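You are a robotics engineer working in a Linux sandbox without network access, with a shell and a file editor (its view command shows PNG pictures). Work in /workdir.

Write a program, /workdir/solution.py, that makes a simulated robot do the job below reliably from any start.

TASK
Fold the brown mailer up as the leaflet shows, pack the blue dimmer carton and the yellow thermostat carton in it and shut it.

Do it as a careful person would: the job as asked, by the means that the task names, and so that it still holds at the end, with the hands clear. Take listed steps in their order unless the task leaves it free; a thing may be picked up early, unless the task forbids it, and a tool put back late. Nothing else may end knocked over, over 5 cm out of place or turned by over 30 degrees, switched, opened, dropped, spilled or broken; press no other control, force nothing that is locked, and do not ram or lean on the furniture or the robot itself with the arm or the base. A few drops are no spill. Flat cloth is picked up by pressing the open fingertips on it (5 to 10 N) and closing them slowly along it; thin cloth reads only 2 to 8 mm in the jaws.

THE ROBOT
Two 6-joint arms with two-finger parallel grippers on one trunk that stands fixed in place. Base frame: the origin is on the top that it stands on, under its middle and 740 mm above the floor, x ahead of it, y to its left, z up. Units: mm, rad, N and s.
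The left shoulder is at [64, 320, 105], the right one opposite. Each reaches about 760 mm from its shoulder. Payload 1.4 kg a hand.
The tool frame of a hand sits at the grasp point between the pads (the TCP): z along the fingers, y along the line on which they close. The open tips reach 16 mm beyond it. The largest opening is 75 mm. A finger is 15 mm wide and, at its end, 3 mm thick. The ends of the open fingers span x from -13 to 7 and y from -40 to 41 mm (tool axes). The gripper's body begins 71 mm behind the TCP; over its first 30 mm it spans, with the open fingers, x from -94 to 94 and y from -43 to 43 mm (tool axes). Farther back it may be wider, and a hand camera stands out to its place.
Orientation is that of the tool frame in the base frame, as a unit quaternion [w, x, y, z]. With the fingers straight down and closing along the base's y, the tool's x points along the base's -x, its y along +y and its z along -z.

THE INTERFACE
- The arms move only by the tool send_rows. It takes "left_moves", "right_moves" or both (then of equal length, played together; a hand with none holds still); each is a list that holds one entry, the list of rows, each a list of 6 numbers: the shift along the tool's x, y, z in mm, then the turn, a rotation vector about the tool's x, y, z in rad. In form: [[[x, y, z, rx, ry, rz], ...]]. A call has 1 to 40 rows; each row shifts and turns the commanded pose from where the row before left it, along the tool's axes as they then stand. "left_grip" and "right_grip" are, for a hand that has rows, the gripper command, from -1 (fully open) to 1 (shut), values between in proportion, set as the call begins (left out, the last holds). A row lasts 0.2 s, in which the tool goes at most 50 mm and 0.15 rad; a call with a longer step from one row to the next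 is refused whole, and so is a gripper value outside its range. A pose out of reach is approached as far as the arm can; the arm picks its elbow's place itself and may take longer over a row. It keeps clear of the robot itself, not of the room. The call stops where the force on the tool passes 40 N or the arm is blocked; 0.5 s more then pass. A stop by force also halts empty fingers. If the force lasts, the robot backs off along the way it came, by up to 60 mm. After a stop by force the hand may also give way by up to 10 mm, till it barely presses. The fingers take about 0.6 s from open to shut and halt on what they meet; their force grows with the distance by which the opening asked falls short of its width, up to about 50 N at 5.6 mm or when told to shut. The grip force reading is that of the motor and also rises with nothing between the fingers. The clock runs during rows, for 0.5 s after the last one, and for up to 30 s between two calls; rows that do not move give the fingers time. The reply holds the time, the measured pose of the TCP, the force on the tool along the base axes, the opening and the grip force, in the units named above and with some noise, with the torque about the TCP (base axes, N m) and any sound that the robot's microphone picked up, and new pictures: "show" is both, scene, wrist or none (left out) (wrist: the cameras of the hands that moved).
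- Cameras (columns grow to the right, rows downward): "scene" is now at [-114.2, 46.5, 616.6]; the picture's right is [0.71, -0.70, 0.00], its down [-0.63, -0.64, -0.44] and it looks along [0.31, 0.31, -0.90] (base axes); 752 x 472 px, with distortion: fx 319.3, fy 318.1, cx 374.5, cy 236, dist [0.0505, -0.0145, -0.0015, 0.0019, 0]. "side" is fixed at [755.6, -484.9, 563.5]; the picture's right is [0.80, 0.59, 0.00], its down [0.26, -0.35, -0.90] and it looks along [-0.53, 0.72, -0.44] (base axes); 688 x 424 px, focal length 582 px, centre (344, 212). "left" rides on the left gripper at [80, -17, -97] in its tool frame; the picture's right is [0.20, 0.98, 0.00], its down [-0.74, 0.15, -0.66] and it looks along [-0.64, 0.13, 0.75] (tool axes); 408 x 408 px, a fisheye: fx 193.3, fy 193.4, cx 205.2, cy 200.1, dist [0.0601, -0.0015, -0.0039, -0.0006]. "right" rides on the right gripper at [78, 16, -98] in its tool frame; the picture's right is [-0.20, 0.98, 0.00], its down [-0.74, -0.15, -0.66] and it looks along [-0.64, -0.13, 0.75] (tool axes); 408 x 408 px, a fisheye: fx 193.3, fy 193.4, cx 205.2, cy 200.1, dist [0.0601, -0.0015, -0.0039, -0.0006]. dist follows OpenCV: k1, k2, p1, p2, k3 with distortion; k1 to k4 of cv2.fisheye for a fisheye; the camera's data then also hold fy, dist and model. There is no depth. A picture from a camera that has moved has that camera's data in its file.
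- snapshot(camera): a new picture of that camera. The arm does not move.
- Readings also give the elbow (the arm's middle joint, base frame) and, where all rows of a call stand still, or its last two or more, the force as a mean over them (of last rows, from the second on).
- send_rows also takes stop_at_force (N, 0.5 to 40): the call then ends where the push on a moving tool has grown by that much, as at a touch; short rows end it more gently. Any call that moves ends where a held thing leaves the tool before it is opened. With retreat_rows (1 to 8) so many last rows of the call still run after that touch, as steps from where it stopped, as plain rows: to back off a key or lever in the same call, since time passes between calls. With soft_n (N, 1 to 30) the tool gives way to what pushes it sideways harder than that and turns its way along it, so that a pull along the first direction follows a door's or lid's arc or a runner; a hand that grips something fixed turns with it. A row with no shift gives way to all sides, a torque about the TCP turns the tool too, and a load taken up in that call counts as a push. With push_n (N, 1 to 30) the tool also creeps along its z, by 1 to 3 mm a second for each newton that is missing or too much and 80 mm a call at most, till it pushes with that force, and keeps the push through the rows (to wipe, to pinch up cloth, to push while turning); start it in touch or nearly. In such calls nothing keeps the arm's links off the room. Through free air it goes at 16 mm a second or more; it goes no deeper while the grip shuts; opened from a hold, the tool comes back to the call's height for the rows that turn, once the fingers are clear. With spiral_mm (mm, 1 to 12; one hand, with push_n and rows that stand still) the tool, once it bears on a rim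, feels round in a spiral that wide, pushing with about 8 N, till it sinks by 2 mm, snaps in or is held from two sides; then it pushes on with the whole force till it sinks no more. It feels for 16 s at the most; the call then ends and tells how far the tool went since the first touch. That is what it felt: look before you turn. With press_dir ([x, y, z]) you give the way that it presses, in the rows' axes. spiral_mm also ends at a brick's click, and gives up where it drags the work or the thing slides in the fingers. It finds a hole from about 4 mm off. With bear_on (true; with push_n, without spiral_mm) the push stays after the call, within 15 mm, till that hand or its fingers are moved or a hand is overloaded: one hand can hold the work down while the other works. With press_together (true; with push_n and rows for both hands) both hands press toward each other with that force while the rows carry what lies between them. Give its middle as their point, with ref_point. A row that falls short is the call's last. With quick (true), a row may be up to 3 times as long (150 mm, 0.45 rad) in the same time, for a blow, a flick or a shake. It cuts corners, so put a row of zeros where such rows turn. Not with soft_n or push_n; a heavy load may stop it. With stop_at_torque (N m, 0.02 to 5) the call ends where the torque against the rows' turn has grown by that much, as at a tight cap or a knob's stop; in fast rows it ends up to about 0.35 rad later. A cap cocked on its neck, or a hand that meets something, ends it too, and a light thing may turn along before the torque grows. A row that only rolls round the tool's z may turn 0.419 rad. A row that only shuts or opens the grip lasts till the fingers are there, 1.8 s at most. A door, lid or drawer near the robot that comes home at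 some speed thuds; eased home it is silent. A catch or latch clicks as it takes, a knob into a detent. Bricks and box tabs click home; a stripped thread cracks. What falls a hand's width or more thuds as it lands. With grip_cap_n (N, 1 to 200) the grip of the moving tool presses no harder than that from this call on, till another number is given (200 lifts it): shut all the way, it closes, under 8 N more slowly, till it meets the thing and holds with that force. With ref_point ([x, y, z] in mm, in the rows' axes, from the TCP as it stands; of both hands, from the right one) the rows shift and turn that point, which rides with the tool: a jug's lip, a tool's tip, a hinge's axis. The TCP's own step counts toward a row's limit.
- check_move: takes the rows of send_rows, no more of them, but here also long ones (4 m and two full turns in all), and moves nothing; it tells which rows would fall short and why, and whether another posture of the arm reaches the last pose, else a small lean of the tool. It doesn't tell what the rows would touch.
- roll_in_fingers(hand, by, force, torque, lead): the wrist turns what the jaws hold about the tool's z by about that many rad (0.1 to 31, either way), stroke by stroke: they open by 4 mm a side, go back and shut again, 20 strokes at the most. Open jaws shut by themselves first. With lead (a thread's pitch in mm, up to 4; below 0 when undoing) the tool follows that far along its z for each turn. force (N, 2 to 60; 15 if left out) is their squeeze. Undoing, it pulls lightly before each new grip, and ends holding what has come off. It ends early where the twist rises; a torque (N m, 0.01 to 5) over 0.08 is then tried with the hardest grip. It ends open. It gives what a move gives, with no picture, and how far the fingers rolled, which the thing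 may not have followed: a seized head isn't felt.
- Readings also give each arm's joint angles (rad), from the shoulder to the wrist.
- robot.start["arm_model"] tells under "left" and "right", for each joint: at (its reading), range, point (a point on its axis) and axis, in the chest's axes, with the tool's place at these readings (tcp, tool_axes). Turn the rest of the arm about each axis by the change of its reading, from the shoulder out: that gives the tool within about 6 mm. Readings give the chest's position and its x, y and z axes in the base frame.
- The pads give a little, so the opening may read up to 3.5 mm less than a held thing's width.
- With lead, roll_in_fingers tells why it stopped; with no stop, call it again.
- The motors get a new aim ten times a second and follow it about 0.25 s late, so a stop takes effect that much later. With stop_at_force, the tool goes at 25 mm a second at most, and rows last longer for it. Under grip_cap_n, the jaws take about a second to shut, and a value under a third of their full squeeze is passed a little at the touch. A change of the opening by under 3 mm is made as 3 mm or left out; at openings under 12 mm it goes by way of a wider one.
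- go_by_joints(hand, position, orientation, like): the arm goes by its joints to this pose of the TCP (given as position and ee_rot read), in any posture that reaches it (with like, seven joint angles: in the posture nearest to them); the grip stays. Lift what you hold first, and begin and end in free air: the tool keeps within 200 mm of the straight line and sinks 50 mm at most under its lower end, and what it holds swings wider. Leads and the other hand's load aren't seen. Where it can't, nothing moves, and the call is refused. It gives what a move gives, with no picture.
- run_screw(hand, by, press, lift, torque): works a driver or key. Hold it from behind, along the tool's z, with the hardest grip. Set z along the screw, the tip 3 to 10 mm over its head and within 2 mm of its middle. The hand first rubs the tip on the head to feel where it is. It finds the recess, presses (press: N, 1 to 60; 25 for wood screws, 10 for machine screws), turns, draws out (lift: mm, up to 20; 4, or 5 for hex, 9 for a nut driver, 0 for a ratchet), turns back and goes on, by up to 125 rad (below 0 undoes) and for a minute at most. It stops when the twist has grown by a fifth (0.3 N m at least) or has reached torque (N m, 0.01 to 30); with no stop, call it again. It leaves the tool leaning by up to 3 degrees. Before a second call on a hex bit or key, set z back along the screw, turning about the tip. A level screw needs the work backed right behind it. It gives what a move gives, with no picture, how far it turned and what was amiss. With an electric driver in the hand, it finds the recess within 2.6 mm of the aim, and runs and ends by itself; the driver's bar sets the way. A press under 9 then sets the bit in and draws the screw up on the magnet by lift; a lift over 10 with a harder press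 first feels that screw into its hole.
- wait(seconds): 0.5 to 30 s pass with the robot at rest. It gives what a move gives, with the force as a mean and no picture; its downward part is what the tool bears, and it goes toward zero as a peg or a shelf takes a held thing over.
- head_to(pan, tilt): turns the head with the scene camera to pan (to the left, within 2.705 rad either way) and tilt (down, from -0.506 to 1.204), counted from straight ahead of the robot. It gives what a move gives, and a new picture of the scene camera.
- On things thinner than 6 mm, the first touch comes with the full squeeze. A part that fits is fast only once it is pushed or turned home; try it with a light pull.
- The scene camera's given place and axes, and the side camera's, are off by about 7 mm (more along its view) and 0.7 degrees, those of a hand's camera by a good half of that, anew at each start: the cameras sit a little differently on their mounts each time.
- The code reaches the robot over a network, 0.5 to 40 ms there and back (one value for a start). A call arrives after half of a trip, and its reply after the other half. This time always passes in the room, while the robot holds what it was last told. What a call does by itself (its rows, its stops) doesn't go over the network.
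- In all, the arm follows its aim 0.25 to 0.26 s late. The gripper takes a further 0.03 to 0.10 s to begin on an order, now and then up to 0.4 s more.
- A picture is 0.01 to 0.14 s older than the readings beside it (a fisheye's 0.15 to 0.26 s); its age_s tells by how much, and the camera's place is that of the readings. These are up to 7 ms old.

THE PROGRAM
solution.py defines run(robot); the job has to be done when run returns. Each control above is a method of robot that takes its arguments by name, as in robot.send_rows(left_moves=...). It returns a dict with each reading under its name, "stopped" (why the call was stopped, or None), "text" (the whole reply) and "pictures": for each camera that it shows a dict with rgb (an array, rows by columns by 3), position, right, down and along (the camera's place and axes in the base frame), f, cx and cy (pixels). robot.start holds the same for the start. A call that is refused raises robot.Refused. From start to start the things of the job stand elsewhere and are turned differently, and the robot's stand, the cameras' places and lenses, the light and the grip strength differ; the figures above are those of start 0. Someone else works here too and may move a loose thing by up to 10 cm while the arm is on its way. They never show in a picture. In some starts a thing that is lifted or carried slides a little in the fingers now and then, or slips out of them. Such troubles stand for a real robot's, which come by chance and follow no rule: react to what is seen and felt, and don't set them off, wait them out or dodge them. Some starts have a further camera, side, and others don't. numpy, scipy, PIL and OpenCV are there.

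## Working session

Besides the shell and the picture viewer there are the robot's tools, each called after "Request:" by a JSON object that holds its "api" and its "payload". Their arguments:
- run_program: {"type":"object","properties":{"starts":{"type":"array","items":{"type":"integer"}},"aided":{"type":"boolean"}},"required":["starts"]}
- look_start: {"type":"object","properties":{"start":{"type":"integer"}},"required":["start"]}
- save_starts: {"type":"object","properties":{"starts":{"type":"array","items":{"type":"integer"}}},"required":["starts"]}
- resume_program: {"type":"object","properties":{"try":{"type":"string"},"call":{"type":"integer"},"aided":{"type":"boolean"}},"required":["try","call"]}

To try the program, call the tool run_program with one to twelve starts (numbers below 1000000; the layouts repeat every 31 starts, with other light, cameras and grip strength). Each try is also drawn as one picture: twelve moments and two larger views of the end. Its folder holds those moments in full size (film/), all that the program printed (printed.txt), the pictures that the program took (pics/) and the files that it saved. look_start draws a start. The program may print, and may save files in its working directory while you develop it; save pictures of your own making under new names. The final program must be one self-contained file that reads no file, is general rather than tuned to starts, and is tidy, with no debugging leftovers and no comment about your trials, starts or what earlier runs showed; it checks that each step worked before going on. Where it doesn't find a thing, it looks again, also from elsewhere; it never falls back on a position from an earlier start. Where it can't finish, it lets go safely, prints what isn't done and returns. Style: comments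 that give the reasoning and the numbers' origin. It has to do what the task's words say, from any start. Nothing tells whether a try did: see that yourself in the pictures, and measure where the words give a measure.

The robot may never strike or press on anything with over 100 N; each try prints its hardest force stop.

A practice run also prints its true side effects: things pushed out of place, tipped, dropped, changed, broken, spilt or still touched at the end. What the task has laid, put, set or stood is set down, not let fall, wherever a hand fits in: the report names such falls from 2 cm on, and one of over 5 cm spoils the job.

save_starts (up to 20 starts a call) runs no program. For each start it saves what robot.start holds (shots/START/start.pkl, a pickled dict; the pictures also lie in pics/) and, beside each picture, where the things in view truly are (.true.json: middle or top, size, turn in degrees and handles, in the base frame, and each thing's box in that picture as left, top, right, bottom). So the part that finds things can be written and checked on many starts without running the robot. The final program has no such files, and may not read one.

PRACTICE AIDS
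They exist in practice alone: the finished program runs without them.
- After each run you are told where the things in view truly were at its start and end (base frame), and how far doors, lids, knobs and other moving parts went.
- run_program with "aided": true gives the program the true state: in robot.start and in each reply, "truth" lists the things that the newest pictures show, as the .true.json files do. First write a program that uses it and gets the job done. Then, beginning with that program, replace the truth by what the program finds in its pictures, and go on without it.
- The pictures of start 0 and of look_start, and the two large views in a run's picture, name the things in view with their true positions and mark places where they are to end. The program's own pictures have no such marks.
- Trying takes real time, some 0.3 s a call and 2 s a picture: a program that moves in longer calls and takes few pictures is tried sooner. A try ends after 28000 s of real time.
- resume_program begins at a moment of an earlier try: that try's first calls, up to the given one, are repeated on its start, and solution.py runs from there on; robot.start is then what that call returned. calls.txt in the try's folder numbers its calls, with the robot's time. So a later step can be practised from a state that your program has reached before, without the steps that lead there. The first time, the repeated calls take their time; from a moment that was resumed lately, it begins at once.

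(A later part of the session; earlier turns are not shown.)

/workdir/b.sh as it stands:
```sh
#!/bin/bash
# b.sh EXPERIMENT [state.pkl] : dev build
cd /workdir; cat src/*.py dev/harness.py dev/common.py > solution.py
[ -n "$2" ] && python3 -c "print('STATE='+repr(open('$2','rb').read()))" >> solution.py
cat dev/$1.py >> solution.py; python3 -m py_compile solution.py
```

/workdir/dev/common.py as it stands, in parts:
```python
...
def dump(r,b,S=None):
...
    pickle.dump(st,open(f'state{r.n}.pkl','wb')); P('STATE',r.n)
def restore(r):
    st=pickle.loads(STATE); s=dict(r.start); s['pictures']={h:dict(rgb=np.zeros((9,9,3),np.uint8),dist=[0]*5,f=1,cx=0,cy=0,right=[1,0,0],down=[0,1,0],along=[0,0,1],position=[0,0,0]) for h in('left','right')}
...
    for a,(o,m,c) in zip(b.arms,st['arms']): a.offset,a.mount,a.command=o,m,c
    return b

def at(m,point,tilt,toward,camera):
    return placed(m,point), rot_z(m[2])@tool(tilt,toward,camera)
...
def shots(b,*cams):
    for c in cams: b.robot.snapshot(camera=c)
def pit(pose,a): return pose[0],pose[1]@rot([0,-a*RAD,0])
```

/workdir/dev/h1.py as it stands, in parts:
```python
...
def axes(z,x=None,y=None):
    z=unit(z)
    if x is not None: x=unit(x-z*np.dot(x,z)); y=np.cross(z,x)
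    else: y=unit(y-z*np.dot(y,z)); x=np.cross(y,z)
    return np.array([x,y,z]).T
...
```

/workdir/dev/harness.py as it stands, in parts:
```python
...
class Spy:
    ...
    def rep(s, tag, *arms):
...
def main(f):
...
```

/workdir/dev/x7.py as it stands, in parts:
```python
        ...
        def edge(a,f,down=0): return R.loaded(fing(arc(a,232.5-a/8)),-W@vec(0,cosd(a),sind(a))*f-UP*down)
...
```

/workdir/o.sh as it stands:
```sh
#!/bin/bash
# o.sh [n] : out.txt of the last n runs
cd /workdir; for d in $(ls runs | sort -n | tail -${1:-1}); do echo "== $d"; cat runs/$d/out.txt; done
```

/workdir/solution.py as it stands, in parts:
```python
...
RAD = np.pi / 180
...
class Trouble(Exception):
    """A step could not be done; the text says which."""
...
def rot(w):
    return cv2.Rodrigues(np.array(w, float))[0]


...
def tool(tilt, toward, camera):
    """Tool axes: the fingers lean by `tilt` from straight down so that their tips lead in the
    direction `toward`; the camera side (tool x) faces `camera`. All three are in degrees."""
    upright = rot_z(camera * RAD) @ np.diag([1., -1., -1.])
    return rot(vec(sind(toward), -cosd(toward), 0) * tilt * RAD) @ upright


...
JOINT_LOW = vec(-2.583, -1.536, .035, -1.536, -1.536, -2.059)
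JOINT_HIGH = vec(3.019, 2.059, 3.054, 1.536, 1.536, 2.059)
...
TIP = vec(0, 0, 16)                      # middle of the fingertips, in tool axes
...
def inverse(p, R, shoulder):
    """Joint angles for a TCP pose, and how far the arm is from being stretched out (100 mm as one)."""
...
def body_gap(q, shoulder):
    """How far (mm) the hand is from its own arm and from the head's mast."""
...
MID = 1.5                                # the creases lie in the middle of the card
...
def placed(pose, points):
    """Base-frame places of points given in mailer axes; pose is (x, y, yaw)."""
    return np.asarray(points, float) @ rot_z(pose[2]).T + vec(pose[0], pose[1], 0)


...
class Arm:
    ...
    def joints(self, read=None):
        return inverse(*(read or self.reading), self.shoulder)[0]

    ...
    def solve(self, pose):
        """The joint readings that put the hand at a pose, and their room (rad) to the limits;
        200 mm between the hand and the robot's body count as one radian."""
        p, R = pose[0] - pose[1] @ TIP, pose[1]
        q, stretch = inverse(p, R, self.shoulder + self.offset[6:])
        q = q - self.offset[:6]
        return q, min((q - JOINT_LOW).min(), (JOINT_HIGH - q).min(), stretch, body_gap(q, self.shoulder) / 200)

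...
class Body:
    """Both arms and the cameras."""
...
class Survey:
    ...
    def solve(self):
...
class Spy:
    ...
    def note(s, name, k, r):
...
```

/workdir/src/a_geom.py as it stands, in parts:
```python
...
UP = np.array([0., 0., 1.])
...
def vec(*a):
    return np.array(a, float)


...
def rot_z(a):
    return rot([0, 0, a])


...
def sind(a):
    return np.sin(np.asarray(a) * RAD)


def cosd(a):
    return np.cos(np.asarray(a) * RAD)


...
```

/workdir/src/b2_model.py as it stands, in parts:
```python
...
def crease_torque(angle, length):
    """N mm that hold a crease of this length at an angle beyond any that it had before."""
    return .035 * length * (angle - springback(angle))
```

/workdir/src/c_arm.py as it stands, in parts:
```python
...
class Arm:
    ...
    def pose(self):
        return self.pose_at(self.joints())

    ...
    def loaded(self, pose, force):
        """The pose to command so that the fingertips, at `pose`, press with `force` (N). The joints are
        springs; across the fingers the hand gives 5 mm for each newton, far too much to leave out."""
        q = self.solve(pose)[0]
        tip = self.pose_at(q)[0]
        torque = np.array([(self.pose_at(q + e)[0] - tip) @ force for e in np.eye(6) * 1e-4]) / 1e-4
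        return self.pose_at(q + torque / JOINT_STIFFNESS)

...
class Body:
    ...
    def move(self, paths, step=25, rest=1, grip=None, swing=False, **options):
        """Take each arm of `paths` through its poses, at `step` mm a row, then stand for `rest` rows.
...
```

```bash
cd /workdir && cat dev/harness.py dev/common.py dev/x4.py dev/x5.py dev/sheet.py tmp/dry.py tmp/reach.py
```

```text
# ================================================================== DEV HARNESS
import pickle, time, traceback
np.set_printoptions(precision=1, suppress=True, linewidth=220)
_OUT = open('out.txt', 'w')
def P(*a): print(*a, file=_OUT, flush=True)
class Spy:
    def __init__(s, robot):
        s._r = robot; s.start = robot.start; s.Refused = robot.Refused; s.T = {}; s.log = []; s.n = 0; s.t = 0; s.body = None; s.tag = ''
        s.note('start', {}, robot.start)
    def note(s, name, k, r):
        s.t = r.get('t', s.t)
        if r.get('truth'):
            s.T = {t['name'].replace('brown mailer ', ''): t for t in r['truth']}
            if 'brown mailer' in s.T: s.M = s.T['brown mailer']
        cm = {a.name: (a.command, a.offset.copy(), a.mount) for a in s.body.arms} if s.body else None
        s.log.append(dict(n=s.n, name=name, tag=s.tag, args={a: b for a, b in k.items() if 'moves' not in a}, reply=dict(r), cmd=cm))
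        if r.get('stopped') or 'out of reach' in r.get('text', ''):
            P(f'  !! call {s.n} {s.tag}:', (r.get('stopped') or [l for l in r['text'].split('\n') if 'reach' in l][0])[:260])
        for l in r.get('text', '').split('\n'):
            if any(w in l for w in ('sound', 'click', 'heard', 'thud')): P(f'  ~~ call {s.n} {s.tag}:', l[:160])
    def __getattr__(s, name):
        def f(**k):
            r = getattr(s._r, name)(**k); s.n += 1; s.note(name, k, r); return r
        return f
    def pose(s): return vec(*s.M['centre'][:2], s.M['yaw'] * RAD)
    def ang(s, n): return s.T[n]['now'] if n in s.T else float('nan')
    def hinges(s):
        sh = lambda n: ''.join(w[0] for w in n.split())
        return ' '.join(f"{sh(n)}={v['now']:.0f}" for n, v in sorted(s.T.items()) if abs(v.get('now', 0)) > 1.5)
    def rep(s, tag, *arms):
        t = f'{s.n} {tag}:'
        if hasattr(s, 'M'):
            m = s.pose(); Rm = rot_z(m[2]); c = vec(m[0], m[1], 0)
            for a in arms:
                p = a.pose()[0]
                t += f" {a.name[0]} {Rm.T @ (p - c)} e{Rm.T @ (p - a.aim()[0])} F{Rm.T @ a.force} w{a.opening:.0f}"
            t += f" | M{s.M['centre'][:2]} {s.M['yaw']} t{s.M['tilt']} " + s.hinges()
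        P(t)
def main(f):
    def run(robot):
        spy = Spy(robot); t0 = time.process_time()
        try: f(spy)
        except Exception as e: P(traceback.format_exc()[-900:]); print('EXC', e)
        P(f'calls {spy.n} t {spy.t} cpu {time.process_time() - t0:.0f}')
        pickle.dump(spy.log, open('log.pkl', 'wb'))
    return run
def parks(b): return {a:(vec(230,-a.side*400,110),tool(10,-a.side*30,180)) for a in b.arms}
def survey_poses(arm,pose,count):
    mid=placed(pose,[0,30,0]); out=[]
    for dx,dy,z,tilt,turn,cam in [(50,0,100,10,0,0),(20,70,70,30,-50,40),(80,-50,80,25,70,70),(60,60,100,15,60,-10),(0,-40,60,35,-20,20),(90,10,60,20,-80,80)][:count]:
        p=vec(np.clip(mid[0],200,260)+dx,arm.side*np.clip(arm.side*mid[1]+dy,-260,80),z)
        az=np.arctan2(*(p-arm.shoulder)[1::-1])/RAD
        for extra in range(0,60,10):
            T=tool(tilt+extra/2,az+arm.side*turn*(1-extra/60),180+arm.side*cam*(1-extra/60))
            if arm.solve((p,T))[1]>.1: out.append((p,T)); break
    return out
def prepare(r,goal):
    b=r.body=Body(r); L,R=b.arms
    b.move(parks(b),swing=True,grip={L:75,R:75})
    S=Survey(b); S.poses.append(r.pose())
    def scene(): return View(b.take(r.head_to(pan=0.,tilt=1.15))['pictures']['scene'])
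    def rp(): P(L.offset/([RAD]*6+[1]*3),R.offset/([RAD]*6+[1]*3),S.head_shift,(S.poses[-1]-r.pose())*[1,1,1/RAD])
    P('scene',S.add(scene()))
    for a in b.arms:
        P(a.name,S.survey(a,survey_poses(a,S.poses[-1],3))); b.move({a:parks(b)[a]},swing=True); rp()
    for k in range(7):
        m=r.pose(); turn=wrap(goal[2]-m[2]); d=np.linalg.norm(placed(goal,PIVOT)-placed(m,PIVOT))
        if abs(turn)<4*RAD and d<15: break
        for u in (1,.7,.5,.35,.25):
            sub=between(m,goal,u); pl=plan_stroke(b,m,sub,lambda p:p[0]<380)
            if pl: break
        stroke(b,pl); scene(); P('stroke',u,sub*[1,1,1/RAD],r.pose()*[1,1,1/RAD],[(rot_z(-m[2])@(p[0][0]-placed(m,[0,0,0]))).round() for p in pl.values()],L.offset[8].round(1),R.offset[8].round(1))
    b.move(parks(b),swing=True,grip={L:75,R:75})
    v=scene(); S.poses.append(r.pose()); P('scene',S.add(v))
    for a in b.arms:
        P(a.name,S.survey(a,survey_poses(a,S.poses[-1],3))); b.move({a:parks(b)[a]},swing=True); rp()
    return b,S
def dump(r,b,S=None):
    st=dict(n=r.n,M=r.M,arms=[(a.offset,a.mount,a.command) for a in b.arms],head=S.head_shift if S else getattr(b,'head_shift',None),m=S.poses[-1] if S else b.m)
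    pickle.dump(st,open(f'state{r.n}.pkl','wb')); P('STATE',r.n)
def restore(r):
    st=pickle.loads(STATE); s=dict(r.start); s['pictures']={h:dict(rgb=np.zeros((9,9,3),np.uint8),dist=[0]*5,f=1,cx=0,cy=0,right=[1,0,0],down=[0,1,0],along=[0,0,1],position=[0,0,0]) for h in('left','right')}
    r.start=s; b=r.body=Body(r); r.n=st['n']; r.M=st['M']; b.head_shift=st['head']; b.m=st['m']
    for a,(o,m,c) in zip(b.arms,st['arms']): a.offset,a.mount,a.command=o,m,c
    return b

def at(m,point,tilt,toward,camera):
    return placed(m,point), rot_z(m[2])@tool(tilt,toward,camera)
def lower(pose,width):
    """pose whose lower fingertip (middle of its end) is at pose's point"""
    p,R=pose; y=R[:,1]*np.sign(R[2,1]); return p+y*(width/2+1.5)-R[:,0]*1,R
def shots(b,*cams):
    for c in cams: b.robot.snapshot(camera=c)
def pit(pose,a): return pose[0],pose[1]@rot([0,-a*RAD,0])
def ex(r):
    b,S=prepare(r,vec(255,0,200*RAD))
    b.take(r.wait(seconds=.5)); dump(r,b,S); P(r.pose(),S.poses[-1])
run=main(ex)
def ex(r):
    b=restore(r); L,R=b.arms; m=b.m; W=rot_z(m[2])
    def look(t,*c): 
        shots(b,'scene',*c); r.rep(t,R)
    hold=at(m,[0,-25,5.5],50,90,0)
    def fing(p,t=12,pi=17): return lower(pit(at(m,vec(*p)+.5*UP,t,-90,0),pi),36)
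    b.move({L:(hold[0]+40*UP,hold[1]),R:fing([0,303,40])},swing=True,grip={L:0,R:36})
    b.touch({R:fing([0,303,0])})
    b.move({L:hold},step=8,rest=0)
    b.move({L:L.loaded(hold,W@vec(0,6,-25)),R:R.loaded(fing([0,303,0]),-4*UP)},step=8)
    def arc(a,rho): return vec(0,59+rho*cosd(a),rho*sind(a))
    def edge(a,rho,f,down=0): return R.loaded(fing(arc(a,rho)),-W@vec(0,cosd(a),sind(a))*f-UP*down)
    b.move({R:edge(0,232.5,8,4)},step=6)
    b.move({R:[edge(3,232.5,6),edge(12,231.5,6),edge(22,229,7),edge(31,225,7),edge(39,220,7)]},step=12); look('39','right')
    b.move({R:[edge(25,226,4),edge(8,230,2),fing([0,310,15]),fing([0,312,6],50,15)]},step=18); look('down','right')
    if r.ang('lid')<2: return
    b.move({R:[fing([0,266,6],50,15)]},step=12); look('under','right')
    b.move({R:[fing(arc(10,205),52,20),fing(arc(22,202),54,28)]},step=15); look('lift','right')
    def held(a,t,rho=208): return pit(at(m,arc(a,rho),t,-90,0),30)
    b.move({R:held(25,54,201)},grip={R:0},rest=4); look('grip','right','side'); dump(r,b)
    for a in (45,60,75,85):
        b.move({R:held(a,90-a)},step=15); look(f'swing{a}','side')
    dump(r,b)
    b.move({R:held(70,45,203)}); look('bendback','side')
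    b.move({R:held(55,58,196)}); look('bendback','side')
    b.move({R:held(45,45,203)}); b.move({R:[]},grip={R:40},rest=3); b.move({R:held(40,45,260)}); look('open','side')
    dump(r,b)
run=main(ex)
# contact sheet of a run's pictures: sheet.py run cam1,cam2 [first last] [scale] [cols]
import sys,glob,cv2,numpy as np,os
run=sys.argv[1]
if run=='L': run=sorted(glob.glob('runs/*'),key=lambda d:int(os.path.basename(d).split('_')[0]))[-1]
elif not run.startswith('runs'): run=glob.glob('runs/%03d_*'%int(run))[0]
cams=sys.argv[2].split(',');a,b=(int(sys.argv[3]),int(sys.argv[4])) if len(sys.argv)>3 else (1,9999)
Hh=int(sys.argv[5]) if len(sys.argv)>5 else 300; Wd=int(sys.argv[6]) if len(sys.argv)>6 else 1500
fs=[f for f in sorted(glob.glob(run+'/pics/*.png')) if os.path.basename(f)[:-4].split('_')[1] in cams and a<=int(os.path.basename(f).split('_')[0])<=b]
if cams==['film']: fs=sorted(glob.glob(run+'/film/*.png'))[a:b+1]
rows=[[]];w=0
for f in fs:
    im=cv2.imread(f)
    if 'CROP' in os.environ and im.shape[1]>500:
        x0,y0,x1,y1=map(int,os.environ['CROP'].split(','));im=im[y0:y1,x0:x1]
    im=(255*(im/255.)**.8).astype(np.uint8)
    im=cv2.resize(im,(im.shape[1]*Hh//im.shape[0],Hh),interpolation=cv2.INTER_AREA if Hh<im.shape[0] else cv2.INTER_CUBIC);cv2.putText(im,os.path.basename(f)[:-4],(3,14),0,.5,(0,255,255),1)
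    if w+im.shape[1]>Wd: rows.append([]);w=0
    rows[-1].append(im);w+=im.shape[1]
rows=[np.hstack(r) for r in rows if r];W=max(r.shape[1] for r in rows)
cv2.imwrite('tmp/s.png',np.vstack([np.pad(r,((0,0),(0,W-r.shape[1]),(0,0))) for r in rows]));print(len(fs))
# dry run against an ideal robot: checks code, reach and row limits. dry.py START [x y yaw]
import sys,pickle,json,glob,os,numpy as np
sys.path.insert(0,'/workdir'); os.chdir('/workdir/tmp')
import solution as S
from scipy.spatial.transform import Rotation as Rot
class Fake:
    class Refused(Exception): pass
    def __init__(s,st):
        s.start=pickle.load(open(f'../shots/{st}/start.pkl','rb')); s.start['truth']=json.load(open(f'../shots/{st}/pics/000_scene.true.json'))['things']
        if len(sys.argv)>2:
            m=[t for t in s.start['truth'] if t['name']=='brown mailer'][0]; m['centre'][:2]=map(float,sys.argv[2:4]); m['yaw']=float(sys.argv[4])
        s.cur=dict(s.start); s.cur['stopped']=None; s.cur['text']=''; s.track=[]
    def send_rows(s,**k):
        for h in('left','right'):
            if h+'_moves' in k:
                p=np.array(s.cur[h+'_position'],float);R=S.from_quat(s.cur[h+'_ee_rot']); assert len(k[h+'_moves'][0])<=40
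                if h+'_grip' in k: s.cur[h+'_gripper_width']=37.5*(1-k[h+'_grip'])
                for r in k[h+'_moves'][0]:
                    assert np.linalg.norm(r[:3])<=50 and np.linalg.norm(r[3:])<=.15,r
                    p=p+R@r[:3];R=R@S.rot(r[3:])
                q=Rot.from_matrix(R).as_quat(); s.cur[h+'_position']=list(p); s.cur[h+'_ee_rot']=[q[3],*q[:3]]
        return dict(s.cur)
    def __getattr__(s,n): return lambda **k:dict(s.cur)
S.run(Fake(int(sys.argv[1])))
t=open('out.txt').read().split('\n'); print('\n'.join(t[-int(os.environ.get('N',8)):]))
import sys; sys.path.insert(0,'/workdir')
import os; os.chdir('/workdir/tmp')
from solution import *
_s=pickle.load(open('../shots/8/start.pkl','rb')); ARM={1:Arm('right',_s),-1:Arm('left',_s)}
def room(side,pose): return ARM[side].solve(pose)[1]/RAD
def rmap(fs,xs,ys,yaws):
    for yaw in yaws:
        print('yaw',yaw,'y',ys)
        for x in xs:
            print(' x',x,' | '.join(' '.join('%3d'%min(room(s,p) for s,p in f(vec(x,y,yaw*RAD))) for f in fs) for y in ys))
if __name__=='__main__':
    def prise(m): return [(1,pit(at(m,[0,300,0],15,-90,0),5)),(1,pit(at(m,[0,300,40],15,-90,0),5))]
    def swing(m):
        o=[(1,pit(at(m,[0,255,100],40,-90,0),30))]
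        return o+[(1,pit(at(m,[0,59+210*cosd(a),210*sind(a)],90-a,-90,0),30)) for a in (55,70,80)]
    def push(m): return [(1,pit(at(m,[0,y,z],t,-90,0),5)) for y,z,t in ((230,20,40),(160,10,40),(85,44,40),(59,50,35),(20,30,25))]
    def hold(m): return [(-1,at(m,[0,-25,5],50,90,0))]
    rmap([prise,swing,push,hold],(200,230,260,290),(-120,-60,0,60),(180,195,210))
```

View /workdir/start0/pics/000_scene.png

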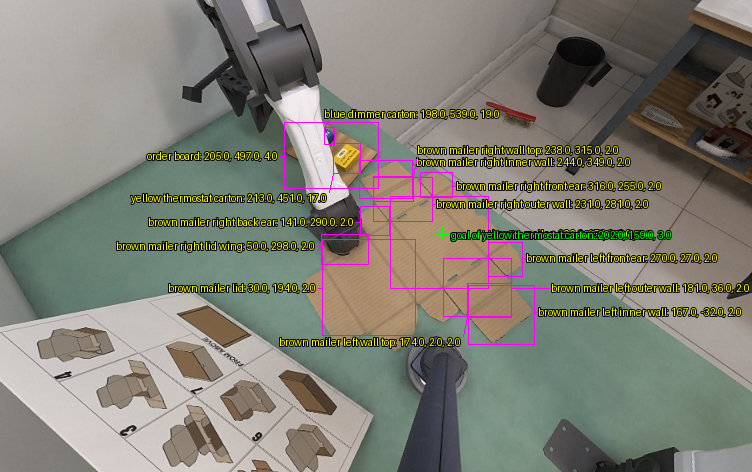

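View /workdir/start0/pics/000_side.png

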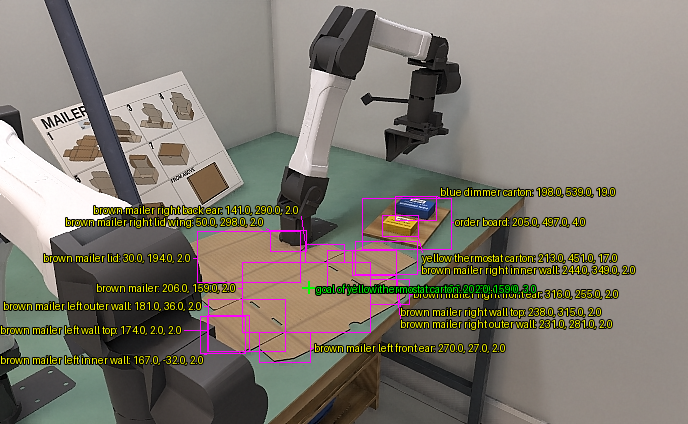

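```bash
cd /workdir && sed -i 's/return .035 \* length/return .07 * length/' src/b2_model.py && cat > dev/x8.py <<'E'
def ex(r):
    b=restore(r); L,R=b.arms; m=b.m; W=rot_z(m[2])
    def look(t,*c): 
        shots(b,'scene',*c); r.rep(t,R)
    def f(p,t,pi=12): return pit(at(m,p,t,-90,0),pi)
    b.move({R:f([0,300,90],45,25)},grip={R:0})
    b.move({R:[f([0,290,30],50,15),f([0,240,15],52)]}); look('in','side')
    b.move({R:f([0,160,15],52)}); look('160','side')
    b.move({R:f([0,115,20],52)},step=15); look('115','side')
    def wall(a,t,rho=46,rest=31):
        n=vec(0,-sind(a),cosd(a)); p=vec(0,59+rho*cosd(a),1.5+rho*sind(a))-n*3
        F=min(crease_torque(a,180),12.6*(a-rest))/rho
        return R.loaded(f(p,t),W@(n*F-vec(0,cosd(a),sind(a))*F*.15))
    for a,t in((70,55),(90,55),(110,52),(130,42),(148,30)):
        b.move({R:wall(a,t)},step=12); look(f'wall{a}','side')
    b.move({R:[wall(120,45,rest=80),wall(90,52,rest=80),f([0,110,50],52),f([0,200,60],45)]}); look('out','side')
    hold=L.pose(); b.move({L:[hold,(hold[0]+60*UP-W@vec(0,80,0),hold[1])]}); look('free','side')
    dump(r,b)
run=main(ex)
E
./b.sh x8 runs/030_start8/state96.pkl && N=4 python3 tmp/dry.py 8 253 0 197
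```

```text
EXC the left hand cannot reach [ 59. 670. 112.]
solution.Trouble: the left hand cannot reach [ 59. 670. 112.]

calls 124 t 0.0 cpu 0
```

Request:
{"api": "resume_program", "payload": {"try": "030_start8", "call": 96, "aided": true}}

```text
start 8: the program ran to its end; ended at 175 s after 31 calls; force stops 0; side effects: none; picture: runs/031_start8/film.png
truly, at the start (base frame, mm): brown mailer middle [219.0, 135.0, 2.0], turned 94.0 degrees; blue dimmer carton middle [252.0, 468.0, 19.0], turned 48.0 degrees; brown mailer inside top [215.0, 135.0, 3.0], turned 94.0 degrees; yellow thermostat carton middle [185.0, 528.0, 17.0], turned 48.0 degrees; order board middle [220.0, 497.0, 4.0], turned 48.0 degrees; brown mailer left inner wall middle [233.0, -59.0, 2.0], turned to 0.0 degrees (shut 90.0, open 0.0); brown mailer left wall top middle [230.0, -25.0, 2.0], turned to 0.0 degrees (shut 90.0, open 0.0); brown mailer left front ear middle [316.0, 25.0, 2.0], turned to -0.0 degrees (shut 90.0, open 0.0); brown mailer left outer wall middle [228.0, 10.0, 2.0], turned to -0.0 degrees (shut 90.0, open 0.0); brown mailer right inner wall middle [205.0, 328.0, 2.0], turned to 0.0 degrees (shut 90.0, open 0.0); brown mailer right wall top middle [207.0, 294.0, 2.0], turned to 0.0 degrees (shut 90.0, open 0.0); brown mailer left back ear middle [138.0, 12.0, 2.0], turned to 0.0 degrees (shut 90.0, open 0.0); brown mailer right back ear middle [122.0, 244.0, 2.0], turned to 0.0 degrees (shut 90.0, open 0.0); brown mailer right outer wall middle [210.0, 259.0, 2.0], turned to -0.0 degrees (shut 90.0, open 0.0)
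truly, at the end (base frame, mm): brown mailer middle [254.0, -5.0, 2.0], turned -163.0 degrees; blue dimmer carton middle [252.0, 468.0, 19.0], turned 48.0 degrees; brown mailer inside top [255.0, -9.0, 3.0], turned -163.0 degrees; yellow thermostat carton middle [185.0, 528.0, 17.0], turned 48.0 degrees; brown mailer front wall middle [228.0, 82.0, 2.0], turned to 1.3 degrees (shut 90.0, open 0.0); brown mailer lid middle [281.0, -96.0, 116.0], turned to -10.8 degrees (shut 90.0, open 0.0); brown mailer left front ear middle [340.0, 114.0, 2.0], turned to 0.3 degrees (shut 90.0, open 0.0); brown mailer tuck flap middle [293.0, -134.0, 191.0], turned to -12.4 degrees (shut 90.0, open 0.0); brown mailer right front ear middle [117.0, 47.0, 2.0], turned to 0.2 degrees (shut 90.0, open 0.0); brown mailer back wall middle [273.0, -68.0, 32.0], turned to 77.5 degrees (shut 90.0, open 0.0); brown mailer left lid wing middle [382.0, -66.0, 117.0], turned to 0.9 degrees (shut 90.0, open 0.0); brown mailer right lid wing middle [180.0, -126.0, 117.0], turned to 1.0 degrees (shut 90.0, open 0.0); brown mailer left back ear middle [385.0, -41.0, 29.0], turned to -15.5 degrees (shut 90.0, open 0.0); brown mailer right back ear middle [164.0, -107.0, 29.0], turned to -15.5 degrees (shut 90.0, open 0.0); brown mailer left outer wall middle [374.0, 31.0, 2.0], turned to 0.0 degrees (shut 90.0, open 0.0); brown mailer right outer wall middle [134.0, -41.0, 2.0], turned to 0.1 degrees (shut 90.0, open 0.0)
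truly, parts that move: brown mailer left inner wall turns from 90 (shut) to 0 (open) degrees: 0 at the start, 0 to 0 on the way, 0 at the end; brown mailer left wall top turns from 90 (shut) to 0 (open) degrees: 0 at the start, 0 to 0.4 on the way, 0.3 at the end; brown mailer left front ear turns from 90 (shut) to 0 (open) degrees: -0 at the start, -0 to 0.3 on the way, 0.3 at the end; brown mailer left outer wall turns from 90 (shut) to 0 (open) degrees: -0 at the start, -0 to 0.2 on the way, 0 at the end; brown mailer right inner wall turns from 90 (shut) to 0 (open) degrees: 0 at the start, 0 to 0 on the way, 0 at the end; brown mailer right wall top turns from 90 (shut) to 0 (open) degrees: 0 at the start, 0 to 0 on the way, 0 at the end; brown mailer left back ear turns from 90 (shut) to 0 (open) degrees: 0 at the start, -33.5 to 0.1 on the way, -15.5 at the end; brown mailer right back ear turns from 90 (shut) to 0 (open) degrees: 0 at the start, -33.5 to 0.3 on the way, -15.5 at the end
```

```bash
cd /workdir && ./o.sh && CROP=250,80,620,424 python3 dev/sheet.py L side 1 999 270 1500
```

```text
== 031_start8
100 in: r [ -4.2 234.3  14.2] e[-0.2  1.  -0.8] F[-1.2  1.2 -0.5] w0 | M[254.0, -5.0] -163.0 t0 bw=31 l=5 tf=-8
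103 160: r [ -4.6 154.6  13. ] e[-0.9  1.2 -2. ] F[-1.5  1.5 -0.7] w0 | M[254.0, -5.0] -163.0 t0 bw=34 l=5 tf=-8
106 115: r [ -5.3 110.8  20.2] e[-1.8  2.4  0.2] F[-2.2  2.5  0. ] w0 | M[254.0, -5.0] -163.0 t0 bw=44 l=6 tf=-12
109 wall70: r [-5.4 69.4 47.2] e[-12.4  19.5 -19.9] F[-1.6  8.9 -3. ] w0 | M[254.0, -5.0] -163.0 t0 bw=77 l=-22 tf=-30
112 wall90: r [ 5.8 42.2 54.6] e[-5.2  6.3 -5.3] F[-1.3  3.3  0.4] w0 | M[254.0, -5.0] -163.0 t0 bw=108 l=-11 tf=-12
115 wall110: r [ 8.8 26.  46.5] e[-6.1  0.6  5.6] F[0.6 2.6 0.7] w0 | M[254.0, -5.0] -163.0 t0 bw=127 l=-11 tf=-12
118 wall130: r [ 9.4 16.9 36. ] e[-11.8  -4.4  20.3] F[-0.5  5.4  8.1] w0 | M[254.0, -5.0] -163.0 t0 bw=141 lbe=-12 l=-11 rbe=-12 tf=-12
121 wall148: r [ 9.7 12.7 29.2] e[-19.5 -15.   38.3] F[ 1.   6.6 15.5] w0 | M[254.0, -5.0] -163.0 t0 bw=149 lbe=-34 l=-15 rbe=-34 tf=-12
124 out: r [ -3.8 192.1  59.7] e[ 0.  -1.2 -0.3] F[ 5.1 -4.  -1.3] w0 | M[254.0, -5.0] -163.0 t0 bw=144 lbe=-25 l=-6 rbe=-25 tf=-19
127 free: r [ -4.1 192.2  59.6] e[-0.3 -1.1 -0.4] F[ 1.2 -1.7 -0.5] w0 | M[254.0, -5.0] -163.0 t0 bw=78 lbe=-16 l=-11 rbe=-16 tf=-12
STATE 127
calls 127 t 174.7 cpu 0
11
```

View /workdir/tmp/s.png

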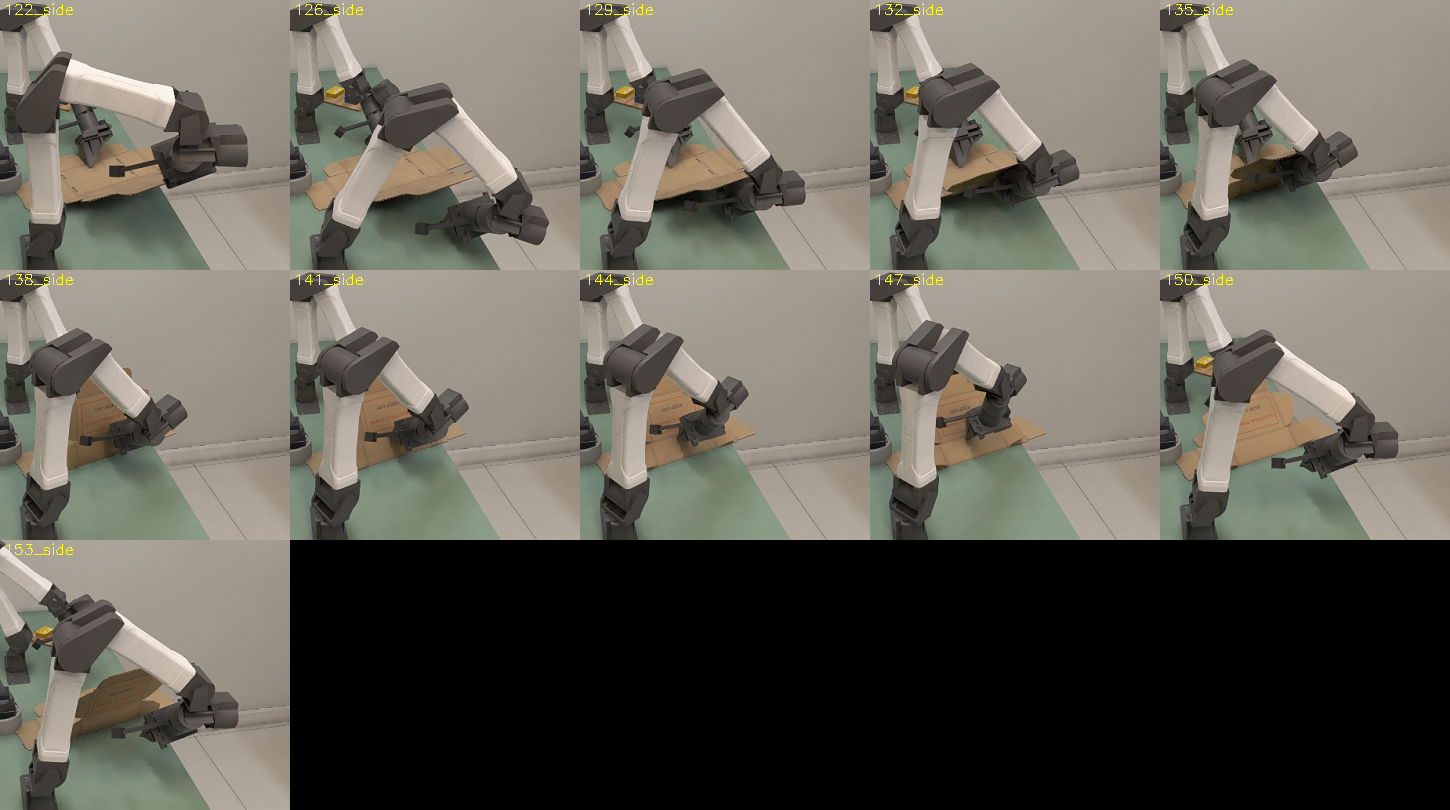

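```bash
cd /workdir
cat dev/x7.py; cat tmp/top.py | head -30
```

```text
def ex(r):
    b=restore(r); L,R=b.arms; m=b.m; W=rot_z(m[2])
    hold=at(m,[0,-25,5.5],50,90,0)
    def arc(a,rho): return vec(0,59+rho*cosd(a),rho*sind(a))
    b.move({L:(hold[0]+40*UP,hold[1])},swing=True,grip={L:0}); b.move({L:hold},step=8,rest=0); b.move({L:L.loaded(hold,W@vec(0,6,-25))},step=8)
    for w,t,pi,f in [(36,t,pi,f) for pi in (0,15) for t in (3,12,25) for f in (4,8)]+[(0,t,0,f) for t in(3,12) for f in (4,8)]:
        def fing(p): return lower(pit(at(m,vec(*p)+.5*UP,t,-90,0),pi),w)
        def edge(a,f,down=0): return R.loaded(fing(arc(a,232.5-a/8)),-W@vec(0,cosd(a),sind(a))*f-UP*down)
        b.move({R:fing([0,303,30])},swing=True,grip={R:w}); z=R.offset[8]
        b.touch({R:fing([0,303,0])}); z=R.offset[8]-z
        b.move({R:[R.loaded(fing([0,303,0]),-4*UP),edge(0,f+2,4)]},step=6); s=f'w{w} t{t} p{pi} f{f} dz{z:.1f} F{W.T@R.force} x{(W.T@R.pose()[0])[0]-(W.T@fing([0,0,0])[0])[0]:.0f}:'
        for a in (4,10,18):
            b.move({R:edge(a,f)},step=12); shots(b,'right'); s+=f" z{r.T['tuck flap']['centre'][2]:.0f} F{(W.T@R.force).round()}"
        P(s)
        b.move({R:[edge(2,2),fing([0,305,15])]},step=15)
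    r.rep('end',R)
run=main(ex)
import sys;sys.path.insert(0,'dev')
from h1 import *
ims=[]
for s in range(31):
    d=pickle.load(open(f'shots/{s}/start.pkl','rb'));p=d['pictures']['scene']
    xs=np.arange(600,-250,-4.);ys=np.arange(750,-550,-4.);Y,X=np.meshgrid(ys,xs)
    uv=proj(p,np.stack([X,Y,0*X],-1)).astype(np.float32)
    im=cv2.remap(cv2.GaussianBlur(p['rgb'],(0,0),.8),uv[...,0],uv[...,1],cv2.INTER_LINEAR)[:,:,::-1].copy()
    for x,y in((0,0),(60,300),(60,-300),(250,0)): cv2.circle(im,(int((750-y)/4),int((600-x)/4)),2,(0,0,255),-1)
    cv2.putText(im,str(s),(3,15),0,.6,(0,255,255),2);ims.append(im)
ims+=[ims[0]*0]*4
cv2.imwrite('tmp/a.png',np.vstack([np.hstack(ims[r*5:r*5+5]) for r in range(7)]))
```

```bash
cd /workdir && cat > src/f_fold.py <<'E'


# ------------------------------------------------------------------ folding

class Rehearsal:
    """Stands in for the Body, moves nothing, and notes the least room that a step leaves to the joints."""

    def __init__(self, body, enough=-9):
        self.arms, self.enough, self.room, self.tightest = body.arms, enough, 9, None

    def move(self, paths, **_):
        for arm, poses in paths.items():
            for pose in poses if isinstance(poses, list) else [poses]:
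                room = arm.solve(pose)[1]
                if room < self.room:
                    self.room, self.tightest = room, (arm, pose)
        if self.room < self.enough:
            raise Trouble('no room')

    def touch(self, poses):
        self.move(poses)
        return list(poses)


class Work:
    """Two hands at the mailer. Steps are written in mailer axes, with the right hand as the worker and
    the left one as the holder; side = -1 mirrors them. An attitude is (tilt, toward, camera, pitch): the
    first three as for tool(), and by the pitch the fingertips swing away from the camera's side."""

    def __init__(self, body, pose, side):
        self.body, self.pose, self.side = body, pose, side
        self.holder, self.worker = body.arms[::side]
        self.axes = rot_z(pose[2]) @ np.diag([side, 1, 1])

    def at(self, point, attitude):
        tilt, toward, camera, pitch = attitude
        toward, camera = (90 + self.side * (a - 90) for a in (toward, camera))
        return (placed(self.pose, [0, 0, 0]) + self.axes @ point,
                rot_z(self.pose[2]) @ tool(tilt, toward, camera) @ rot([0, -pitch * RAD, 0]))

    def pressing(self, arm, point, attitude, force):
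        return arm.loaded(self.at(point, attitude), self.axes @ force)

    def go(self, *waypoints, **options):
        """Take the worker through waypoints: (point, attitude) or (point, attitude, force)."""
        poses = [self.pressing(self.worker, *w) if len(w) > 2 else self.at(*w) for w in waypoints]
        return self.body.move({self.worker: poses}, **options)

    def hold(self, point, attitude, force):
        """Set the holder's fingertips on the card from right above and bear on it."""
        self.body.move({self.holder: self.at(vec(*point) + 8 * UP, attitude)}, step=15, rest=0)
        self.body.move({self.holder: [self.at(point, attitude), self.pressing(self.holder, point, attitude, force)]},
                       step=7)

    def let_go(self, *waypoints):
        self.body.move({self.holder: [self.holder.pose()] + [self.at(*w) for w in waypoints]})


def prise(work, hinge, away, length, attitude, angle, grip_force):
    """Lift a flap that lies flat by its bare edge, far enough to leave it standing a little open. No fingertip
    fits under the card, so it is pushed against the edge and lifts by friction alone."""
    def edge(a, force, down=0):
        ray = away * cosd(a) + UP * sind(a)
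        return hinge + ray * (length + 3) + UP, attitude, -ray * force - UP * down

    before = hinge + away * (length + 14) + UP
    work.body.touch({work.worker: work.at(before, attitude)})
    work.go((before, attitude, -4 * UP), edge(0, grip_force + 2, 4), step=6)
    work.go(*(edge(a, grip_force) for a in np.linspace(0, angle, 5)[1:]), step=10)
    work.go(edge(angle - 8, 0), (before + 8 * away + 25 * UP, attitude), step=18)


def wall_point(hinge, away, angle, radius, force):
    """A fingertip on the outside of a wall folded to `angle`, and its push."""
    ray, normal = away * cosd(angle) + UP * sind(angle), UP * cosd(angle) - away * sind(angle)
    return hinge + MID * UP + ray * radius - normal * 3, normal * force


def raise_back_wall(work):
    """Crease the back wall. It has no free edge, so the hand gets in under the tuck and the lid."""
    away, hinge, upright, low = vec(0, 1, 0), vec(0, 59, 0), (8, -90, 0, 8), (54, -90, 0, 14)
    on_lid, on_floor, leaning = vec(0, 205, 5), vec(0, -25, 5), (50, 90, 0, 0)
    work.body.move({work.holder: work.at(on_lid + 45 * UP, leaning), work.worker: work.at(vec(0, 305, 45), upright)},
                   swing=True, grip={work.holder: 0, work.worker: 0})
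    work.hold(on_lid, leaning, vec(0, 5, -18))
    prise(work, vec(0, 236.2, 0), away, 55.3, upright, 40, 6)
    work.body.note('prised')
    work.let_go((on_lid + 40 * UP, leaning), (on_floor + 40 * UP, leaning))
    work.hold(on_floor, leaning, vec(0, 5, -20))
    work.go((vec(0, 312, 20), low), (vec(0, 308, 3), low, -3 * UP), step=12)
    work.go((vec(0, 280, 3), low, vec(0, -2, -2)), (vec(0, 262, 12), low, vec(0, -1, 0)), step=8)
    work.body.note('under')
    work.go(*((wall_point(hinge, away, a, r, 0)[0], (54, -90, 0, pitch))
              for a, r, pitch in ((15, 197, 18), (35, 187, 25), (58, 175, 28), (75, 120, 25), (88, 52, 14))), step=18)
    work.body.note('lifted')
    push = [wall_point(hinge, away, a, 46, force) for a, force in ((110, 3), (130, 5), (145, 10))]
    work.go(*((p, (tilt, -90, 0, 14), f) for (p, f), tilt in zip(push, (52, 45, 38))), step=10, rest=2)
    work.body.note('pushed')
    work.go((push[0][0], low), (vec(0, 110, 45), low), (vec(0, 215, 50), low))
    work.let_go((on_floor + vec(0, -30, 22), leaning), (on_floor + vec(0, -110, 70), leaning))


def raise_front_wall(work):
    """Crease the front wall; here the holder's arm does the work and the worker's arm holds."""
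    work.holder, work.worker = work.worker, work.holder
    away, hinge, upright, low = vec(0, -1, 0), vec(-30, -59, 0), (8, 90, 0, 8), (45, 90, 0, 8)
    on_floor, leaning = vec(45, 20, 5), (32, 180, 0, 0)
    work.body.move({work.holder: work.at(on_floor + vec(60, -30, 90), leaning),
                    work.worker: work.at(vec(-30, -135, 45), upright)}, swing=True, grip={work.holder: 0, work.worker: 0})
    work.hold(on_floor, leaning, vec(0, 0, -20))
    prise(work, hinge, away, 62.3, upright, 38, 6)
    work.body.note('prised')
    work.go((vec(-30, -138, 18), low), (vec(-30, -135, 3), low, -3 * UP), step=12)
    work.go((vec(-30, -112, 3), low, vec(0, 2, -2)), step=8)
    work.body.note('under')
    push = [wall_point(hinge, away, a, 46, force) for a, force in ((30, 1), (60, 2), (90, 3), (120, 4), (145, 10))]
    work.go(*((p, low, f) for p, f in push), step=10, rest=2)
    work.body.note('pushed')
    work.go((push[3][0], low), (vec(-30, -100, 60), low), (vec(-30, -110, 90), low))
    work.let_go((on_floor + vec(20, -10, 80), leaning), (on_floor + vec(110, -30, 100), leaning))
E
cat >> dev/common.py <<'E'
def _note(b,tag,*cams):
    r=b.robot; shots(b,'scene',*(cams or getattr(b,'cams',()))); r.rep(tag,*[a for a in b.arms if a.name[0] in getattr(b,'who','lr')])
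Body.note=_note
if 'Rehearsal' in globals(): Rehearsal.note=lambda *a:None
E
cat > tmp/reach.py <<'E'
import sys; sys.path.insert(0,'/workdir')
import os; os.chdir('/workdir/tmp')
from solution import *
class _R: start=pickle.load(open('../shots/8/start.pkl','rb'))
B=Body(_R)
def try_(f,m,side=1):
    h=Rehearsal(B); w=Work(h,m,side); f(w); a,p=h.tightest; q=a.solve(p)[0]
    c=np.r_[np.minimum(q-JOINT_LOW,JOINT_HIGH-q),inverse(p[0]-p[1]@TIP,p[1],a.shoulder)[1],body_gap(q,a.shoulder)/200]
    return h.room/RAD,a.name[0]+'123456sb'[c.argmin()],(w.axes.T@(p[0]-placed(m,[0,0,0]))).round()
def rmap(fs,xs,ys,yaws):
    for yaw in yaws:
        print('yaw',yaw,'y',ys)
        for x in xs:
            print(' x',x,' | '.join(' '.join('%3d%s'%try_(f,vec(x,y,yaw*RAD))[:2] for f in fs) for y in ys))
E
cat > dev/x8.py <<'E'
def ex(r):
    b=restore(r); b.cams=['side']
    b.who='r'; raise_back_wall(Work(b,b.m,1)); b.note('done'); dump(r,b)
run=main(ex)
E
./b.sh x8 runs/025_start8/state51.pkl; cd tmp; python3 -c "
from reach import *
rmap([raise_back_wall,raise_front_wall],(220,250,280,310),(-100,-50,0,50),(180,195,210,225))"
```

```text
yaw 180 y (-100, -50, 0, 50)
 x 220 -12rb   4r4 | -10rb  -4rb | -14rb -12rb | -12rb -14rb
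 x 250  -4rb   6r4 |  -3rb  -3rb |  -6rb -10rb |  -4rb  -7rb
 x 280   3rb   6r4 |   3rb  -3rb |   2rb -10rb |   3rb   0rb
 x 310   5r4   6r4 |   9l4   0rb |   9l4  -3rb |   9l4   5rb
yaw 195 y (-100, -50, 0, 50)
 x 220  -3r4   5rb |   3rb   5rb |   6rb   0rb |  -3lb -13rb
 x 250  -5r4   2rb |   3r4   6r4 |   9l4   2rb |   0lb -10rb
 x 280  -8r4   2rb |   1r4   6r4 |   9l4   4rb |   5lb  -8rb
 x 310 -12r4   4rb |  -1r4   6r4 |   9r4   6r4 |   9l4   0rb
yaw 210 y (-100, -50, 0, 50)
 x 220 -17r4  -8rb |  -8r4   0l3 |   0r4  -6lb |  -1l3  -7lb
 x 250 -25r4 -10rb | -14r4   2rb |  -4r4   0l3 |   3l3   0lb
 x 280 -38r4  -8rb | -23r4   3rb | -11r4   4l3 |  -1r4   6l3
 x 310 -36r4  -3rb | -33r4   6r4 | -29r4   6r4 | -10r4   6r4
yaw 225 y (-100, -50, 0, 50)
 x 220 -40r4 -19rb | -38r4  -8l6 | -34r4 -12lb | -24r4 -19lb
 x 250 -40r4 -15rb | -37r4  -5rb | -33r4  -8lb | -29r4 -16lb
 x 280 -50rs  -8rb | -43rs  -2rb | -38rs  -3lb | -36rs  -9lb
 x 310 -66rs  -3rb | -60rs  -1rb | -55rs   1l3 | -53rs  -1lb
```

Request:
{"api": "resume_program", "payload": {"try": "025_start8", "call": 51, "aided": true}}

```text
start 8: the program ran to its end; ended at 161 s after 27 calls; force stops 1, the hardest at 40 N; side effects: none; picture: runs/032_start8/film.png
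truly, at the start (base frame, mm): brown mailer middle [219.0, 135.0, 2.0], turned 94.0 degrees; blue dimmer carton middle [252.0, 468.0, 19.0], turned 48.0 degrees; brown mailer inside top [215.0, 135.0, 3.0], turned 94.0 degrees; yellow thermostat carton middle [185.0, 528.0, 17.0], turned 48.0 degrees; order board middle [220.0, 497.0, 4.0], turned 48.0 degrees; brown mailer left inner wall middle [233.0, -59.0, 2.0], turned to 0.0 degrees (shut 90.0, open 0.0); brown mailer left wall top middle [230.0, -25.0, 2.0], turned to 0.0 degrees (shut 90.0, open 0.0); brown mailer left front ear middle [316.0, 25.0, 2.0], turned to -0.0 degrees (shut 90.0, open 0.0); brown mailer left outer wall middle [228.0, 10.0, 2.0], turned to -0.0 degrees (shut 90.0, open 0.0); brown mailer right inner wall middle [205.0, 328.0, 2.0], turned to 0.0 degrees (shut 90.0, open 0.0); brown mailer right wall top middle [207.0, 294.0, 2.0], turned to 0.0 degrees (shut 90.0, open 0.0); brown mailer left back ear middle [138.0, 12.0, 2.0], turned to 0.0 degrees (shut 90.0, open 0.0); brown mailer right back ear middle [122.0, 244.0, 2.0], turned to 0.0 degrees (shut 90.0, open 0.0); brown mailer right outer wall middle [210.0, 259.0, 2.0], turned to -0.0 degrees (shut 90.0, open 0.0)
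truly, at the end (base frame, mm): brown mailer middle [252.0, 26.0, 2.0], turned -165.0 degrees; blue dimmer carton middle [252.0, 468.0, 19.0], turned 48.0 degrees; brown mailer inside top [253.0, 22.0, 3.0], turned -165.0 degrees; yellow thermostat carton middle [185.0, 528.0, 17.0], turned 48.0 degrees; brown mailer tuck flap middle [320.0, -230.0, 2.0], turned to 0.2 degrees (shut 90.0, open 0.0); brown mailer lid middle [298.0, -147.0, 2.0], turned to 0.0 degrees (shut 90.0, open 0.0); brown mailer front wall middle [229.0, 113.0, 2.0], turned to 0.0 degrees (shut 90.0, open 0.0); brown mailer left lid wing middle [400.0, -121.0, 2.0], turned to 0.0 degrees (shut 90.0, open 0.0); brown mailer right lid wing middle [197.0, -175.0, 2.0], turned to 0.2 degrees (shut 90.0, open 0.0); brown mailer back wall middle [276.0, -62.0, 2.0], turned to -0.0 degrees (shut 90.0, open 0.0); brown mailer left front ear middle [341.0, 142.0, 2.0], turned to 0.3 degrees (shut 90.0, open 0.0); brown mailer right front ear middle [117.0, 82.0, 2.0], turned to 0.2 degrees (shut 90.0, open 0.0); brown mailer left back ear middle [387.0, -30.0, 2.0], turned to 0.2 degrees (shut 90.0, open 0.0); brown mailer right back ear middle [163.0, -90.0, 2.0], turned to 0.3 degrees (shut 90.0, open 0.0); brown mailer left outer wall middle [373.0, 58.0, 2.0], turned to 0.0 degrees (shut 90.0, open 0.0); brown mailer right outer wall middle [131.0, -6.0, 2.0], turned to 0.0 degrees (shut 90.0, open 0.0)
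truly, parts that move: brown mailer left inner wall turns from 90 (shut) to 0 (open) degrees: 0 at the start, 0 to 0 on the way, 0 at the end; brown mailer left wall top turns from 90 (shut) to 0 (open) degrees: 0 at the start, 0 to 0.4 on the way, 0.3 at the end; brown mailer left front ear turns from 90 (shut) to 0 (open) degrees: -0 at the start, -0 to 0.3 on the way, 0.3 at the end; brown mailer left outer wall turns from 90 (shut) to 0 (open) degrees: -0 at the start, -0 to -0 on the way, 0 at the end; brown mailer right inner wall turns from 90 (shut) to 0 (open) degrees: 0 at the start, 0 to 0 on the way, 0 at the end; brown mailer right wall top turns from 90 (shut) to 0 (open) degrees: 0 at the start, 0 to 0 on the way, 0 at the end; brown mailer left back ear turns from 90 (shut) to 0 (open) degrees: 0 at the start, 0 to 0.2 on the way, 0.2 at the end; brown mailer right back ear turns from 90 (shut) to 0 (open) degrees: 0 at the start, 0 to 0.3 on the way, 0.3 at the end
```

```bash
cd /workdir && ./o.sh && CROP=250,80,620,424 python3 dev/sheet.py L side 1 999 280 1550
```

```text
== 032_start8
  !! call 54 : stopped in row 24 (left hand): the arm was blocked; the commanded pose is now the measured one
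61 prised: r [ -5.5 335.   26.5] e[ 3.9 -0.   0.5] F[ 1.5 -0.5 -0.6] w0 | M[252.0, 24.0] -165.0 t0 
  !! call 66 : stopped in row 6 (right hand): the force on the tool passed its limit at 40 N (the readings are from after the stop); the commanded pose is now the measured one
68 under: r [ -9.1 318.1   7.6] e[0. 0. 0.] F[1.  0.3 0.8] w0 | M[252.0, 25.0] -165.0 t0 
71 lifted: r [ 4.4 88.3 45.5] e[ 3.8  1.8 -7.8] F[1.8 0.4 0.7] w0 | M[252.0, 25.0] -165.0 t0 
74 pushed: r [20.9 49.8  7.4] e[ 1.4  1.5 -5.7] F[3.8 3.  0.7] w0 | M[252.0, 26.0] -165.0 t0 
78 done: r [ -5.  239.4  44.4] e[ 0.   0.8 -5.6] F[-0.1  0.1  0.3] w0 | M[252.0, 26.0] -165.0 t0 
STATE 78
calls 78 t 161.5 cpu 0
5
```

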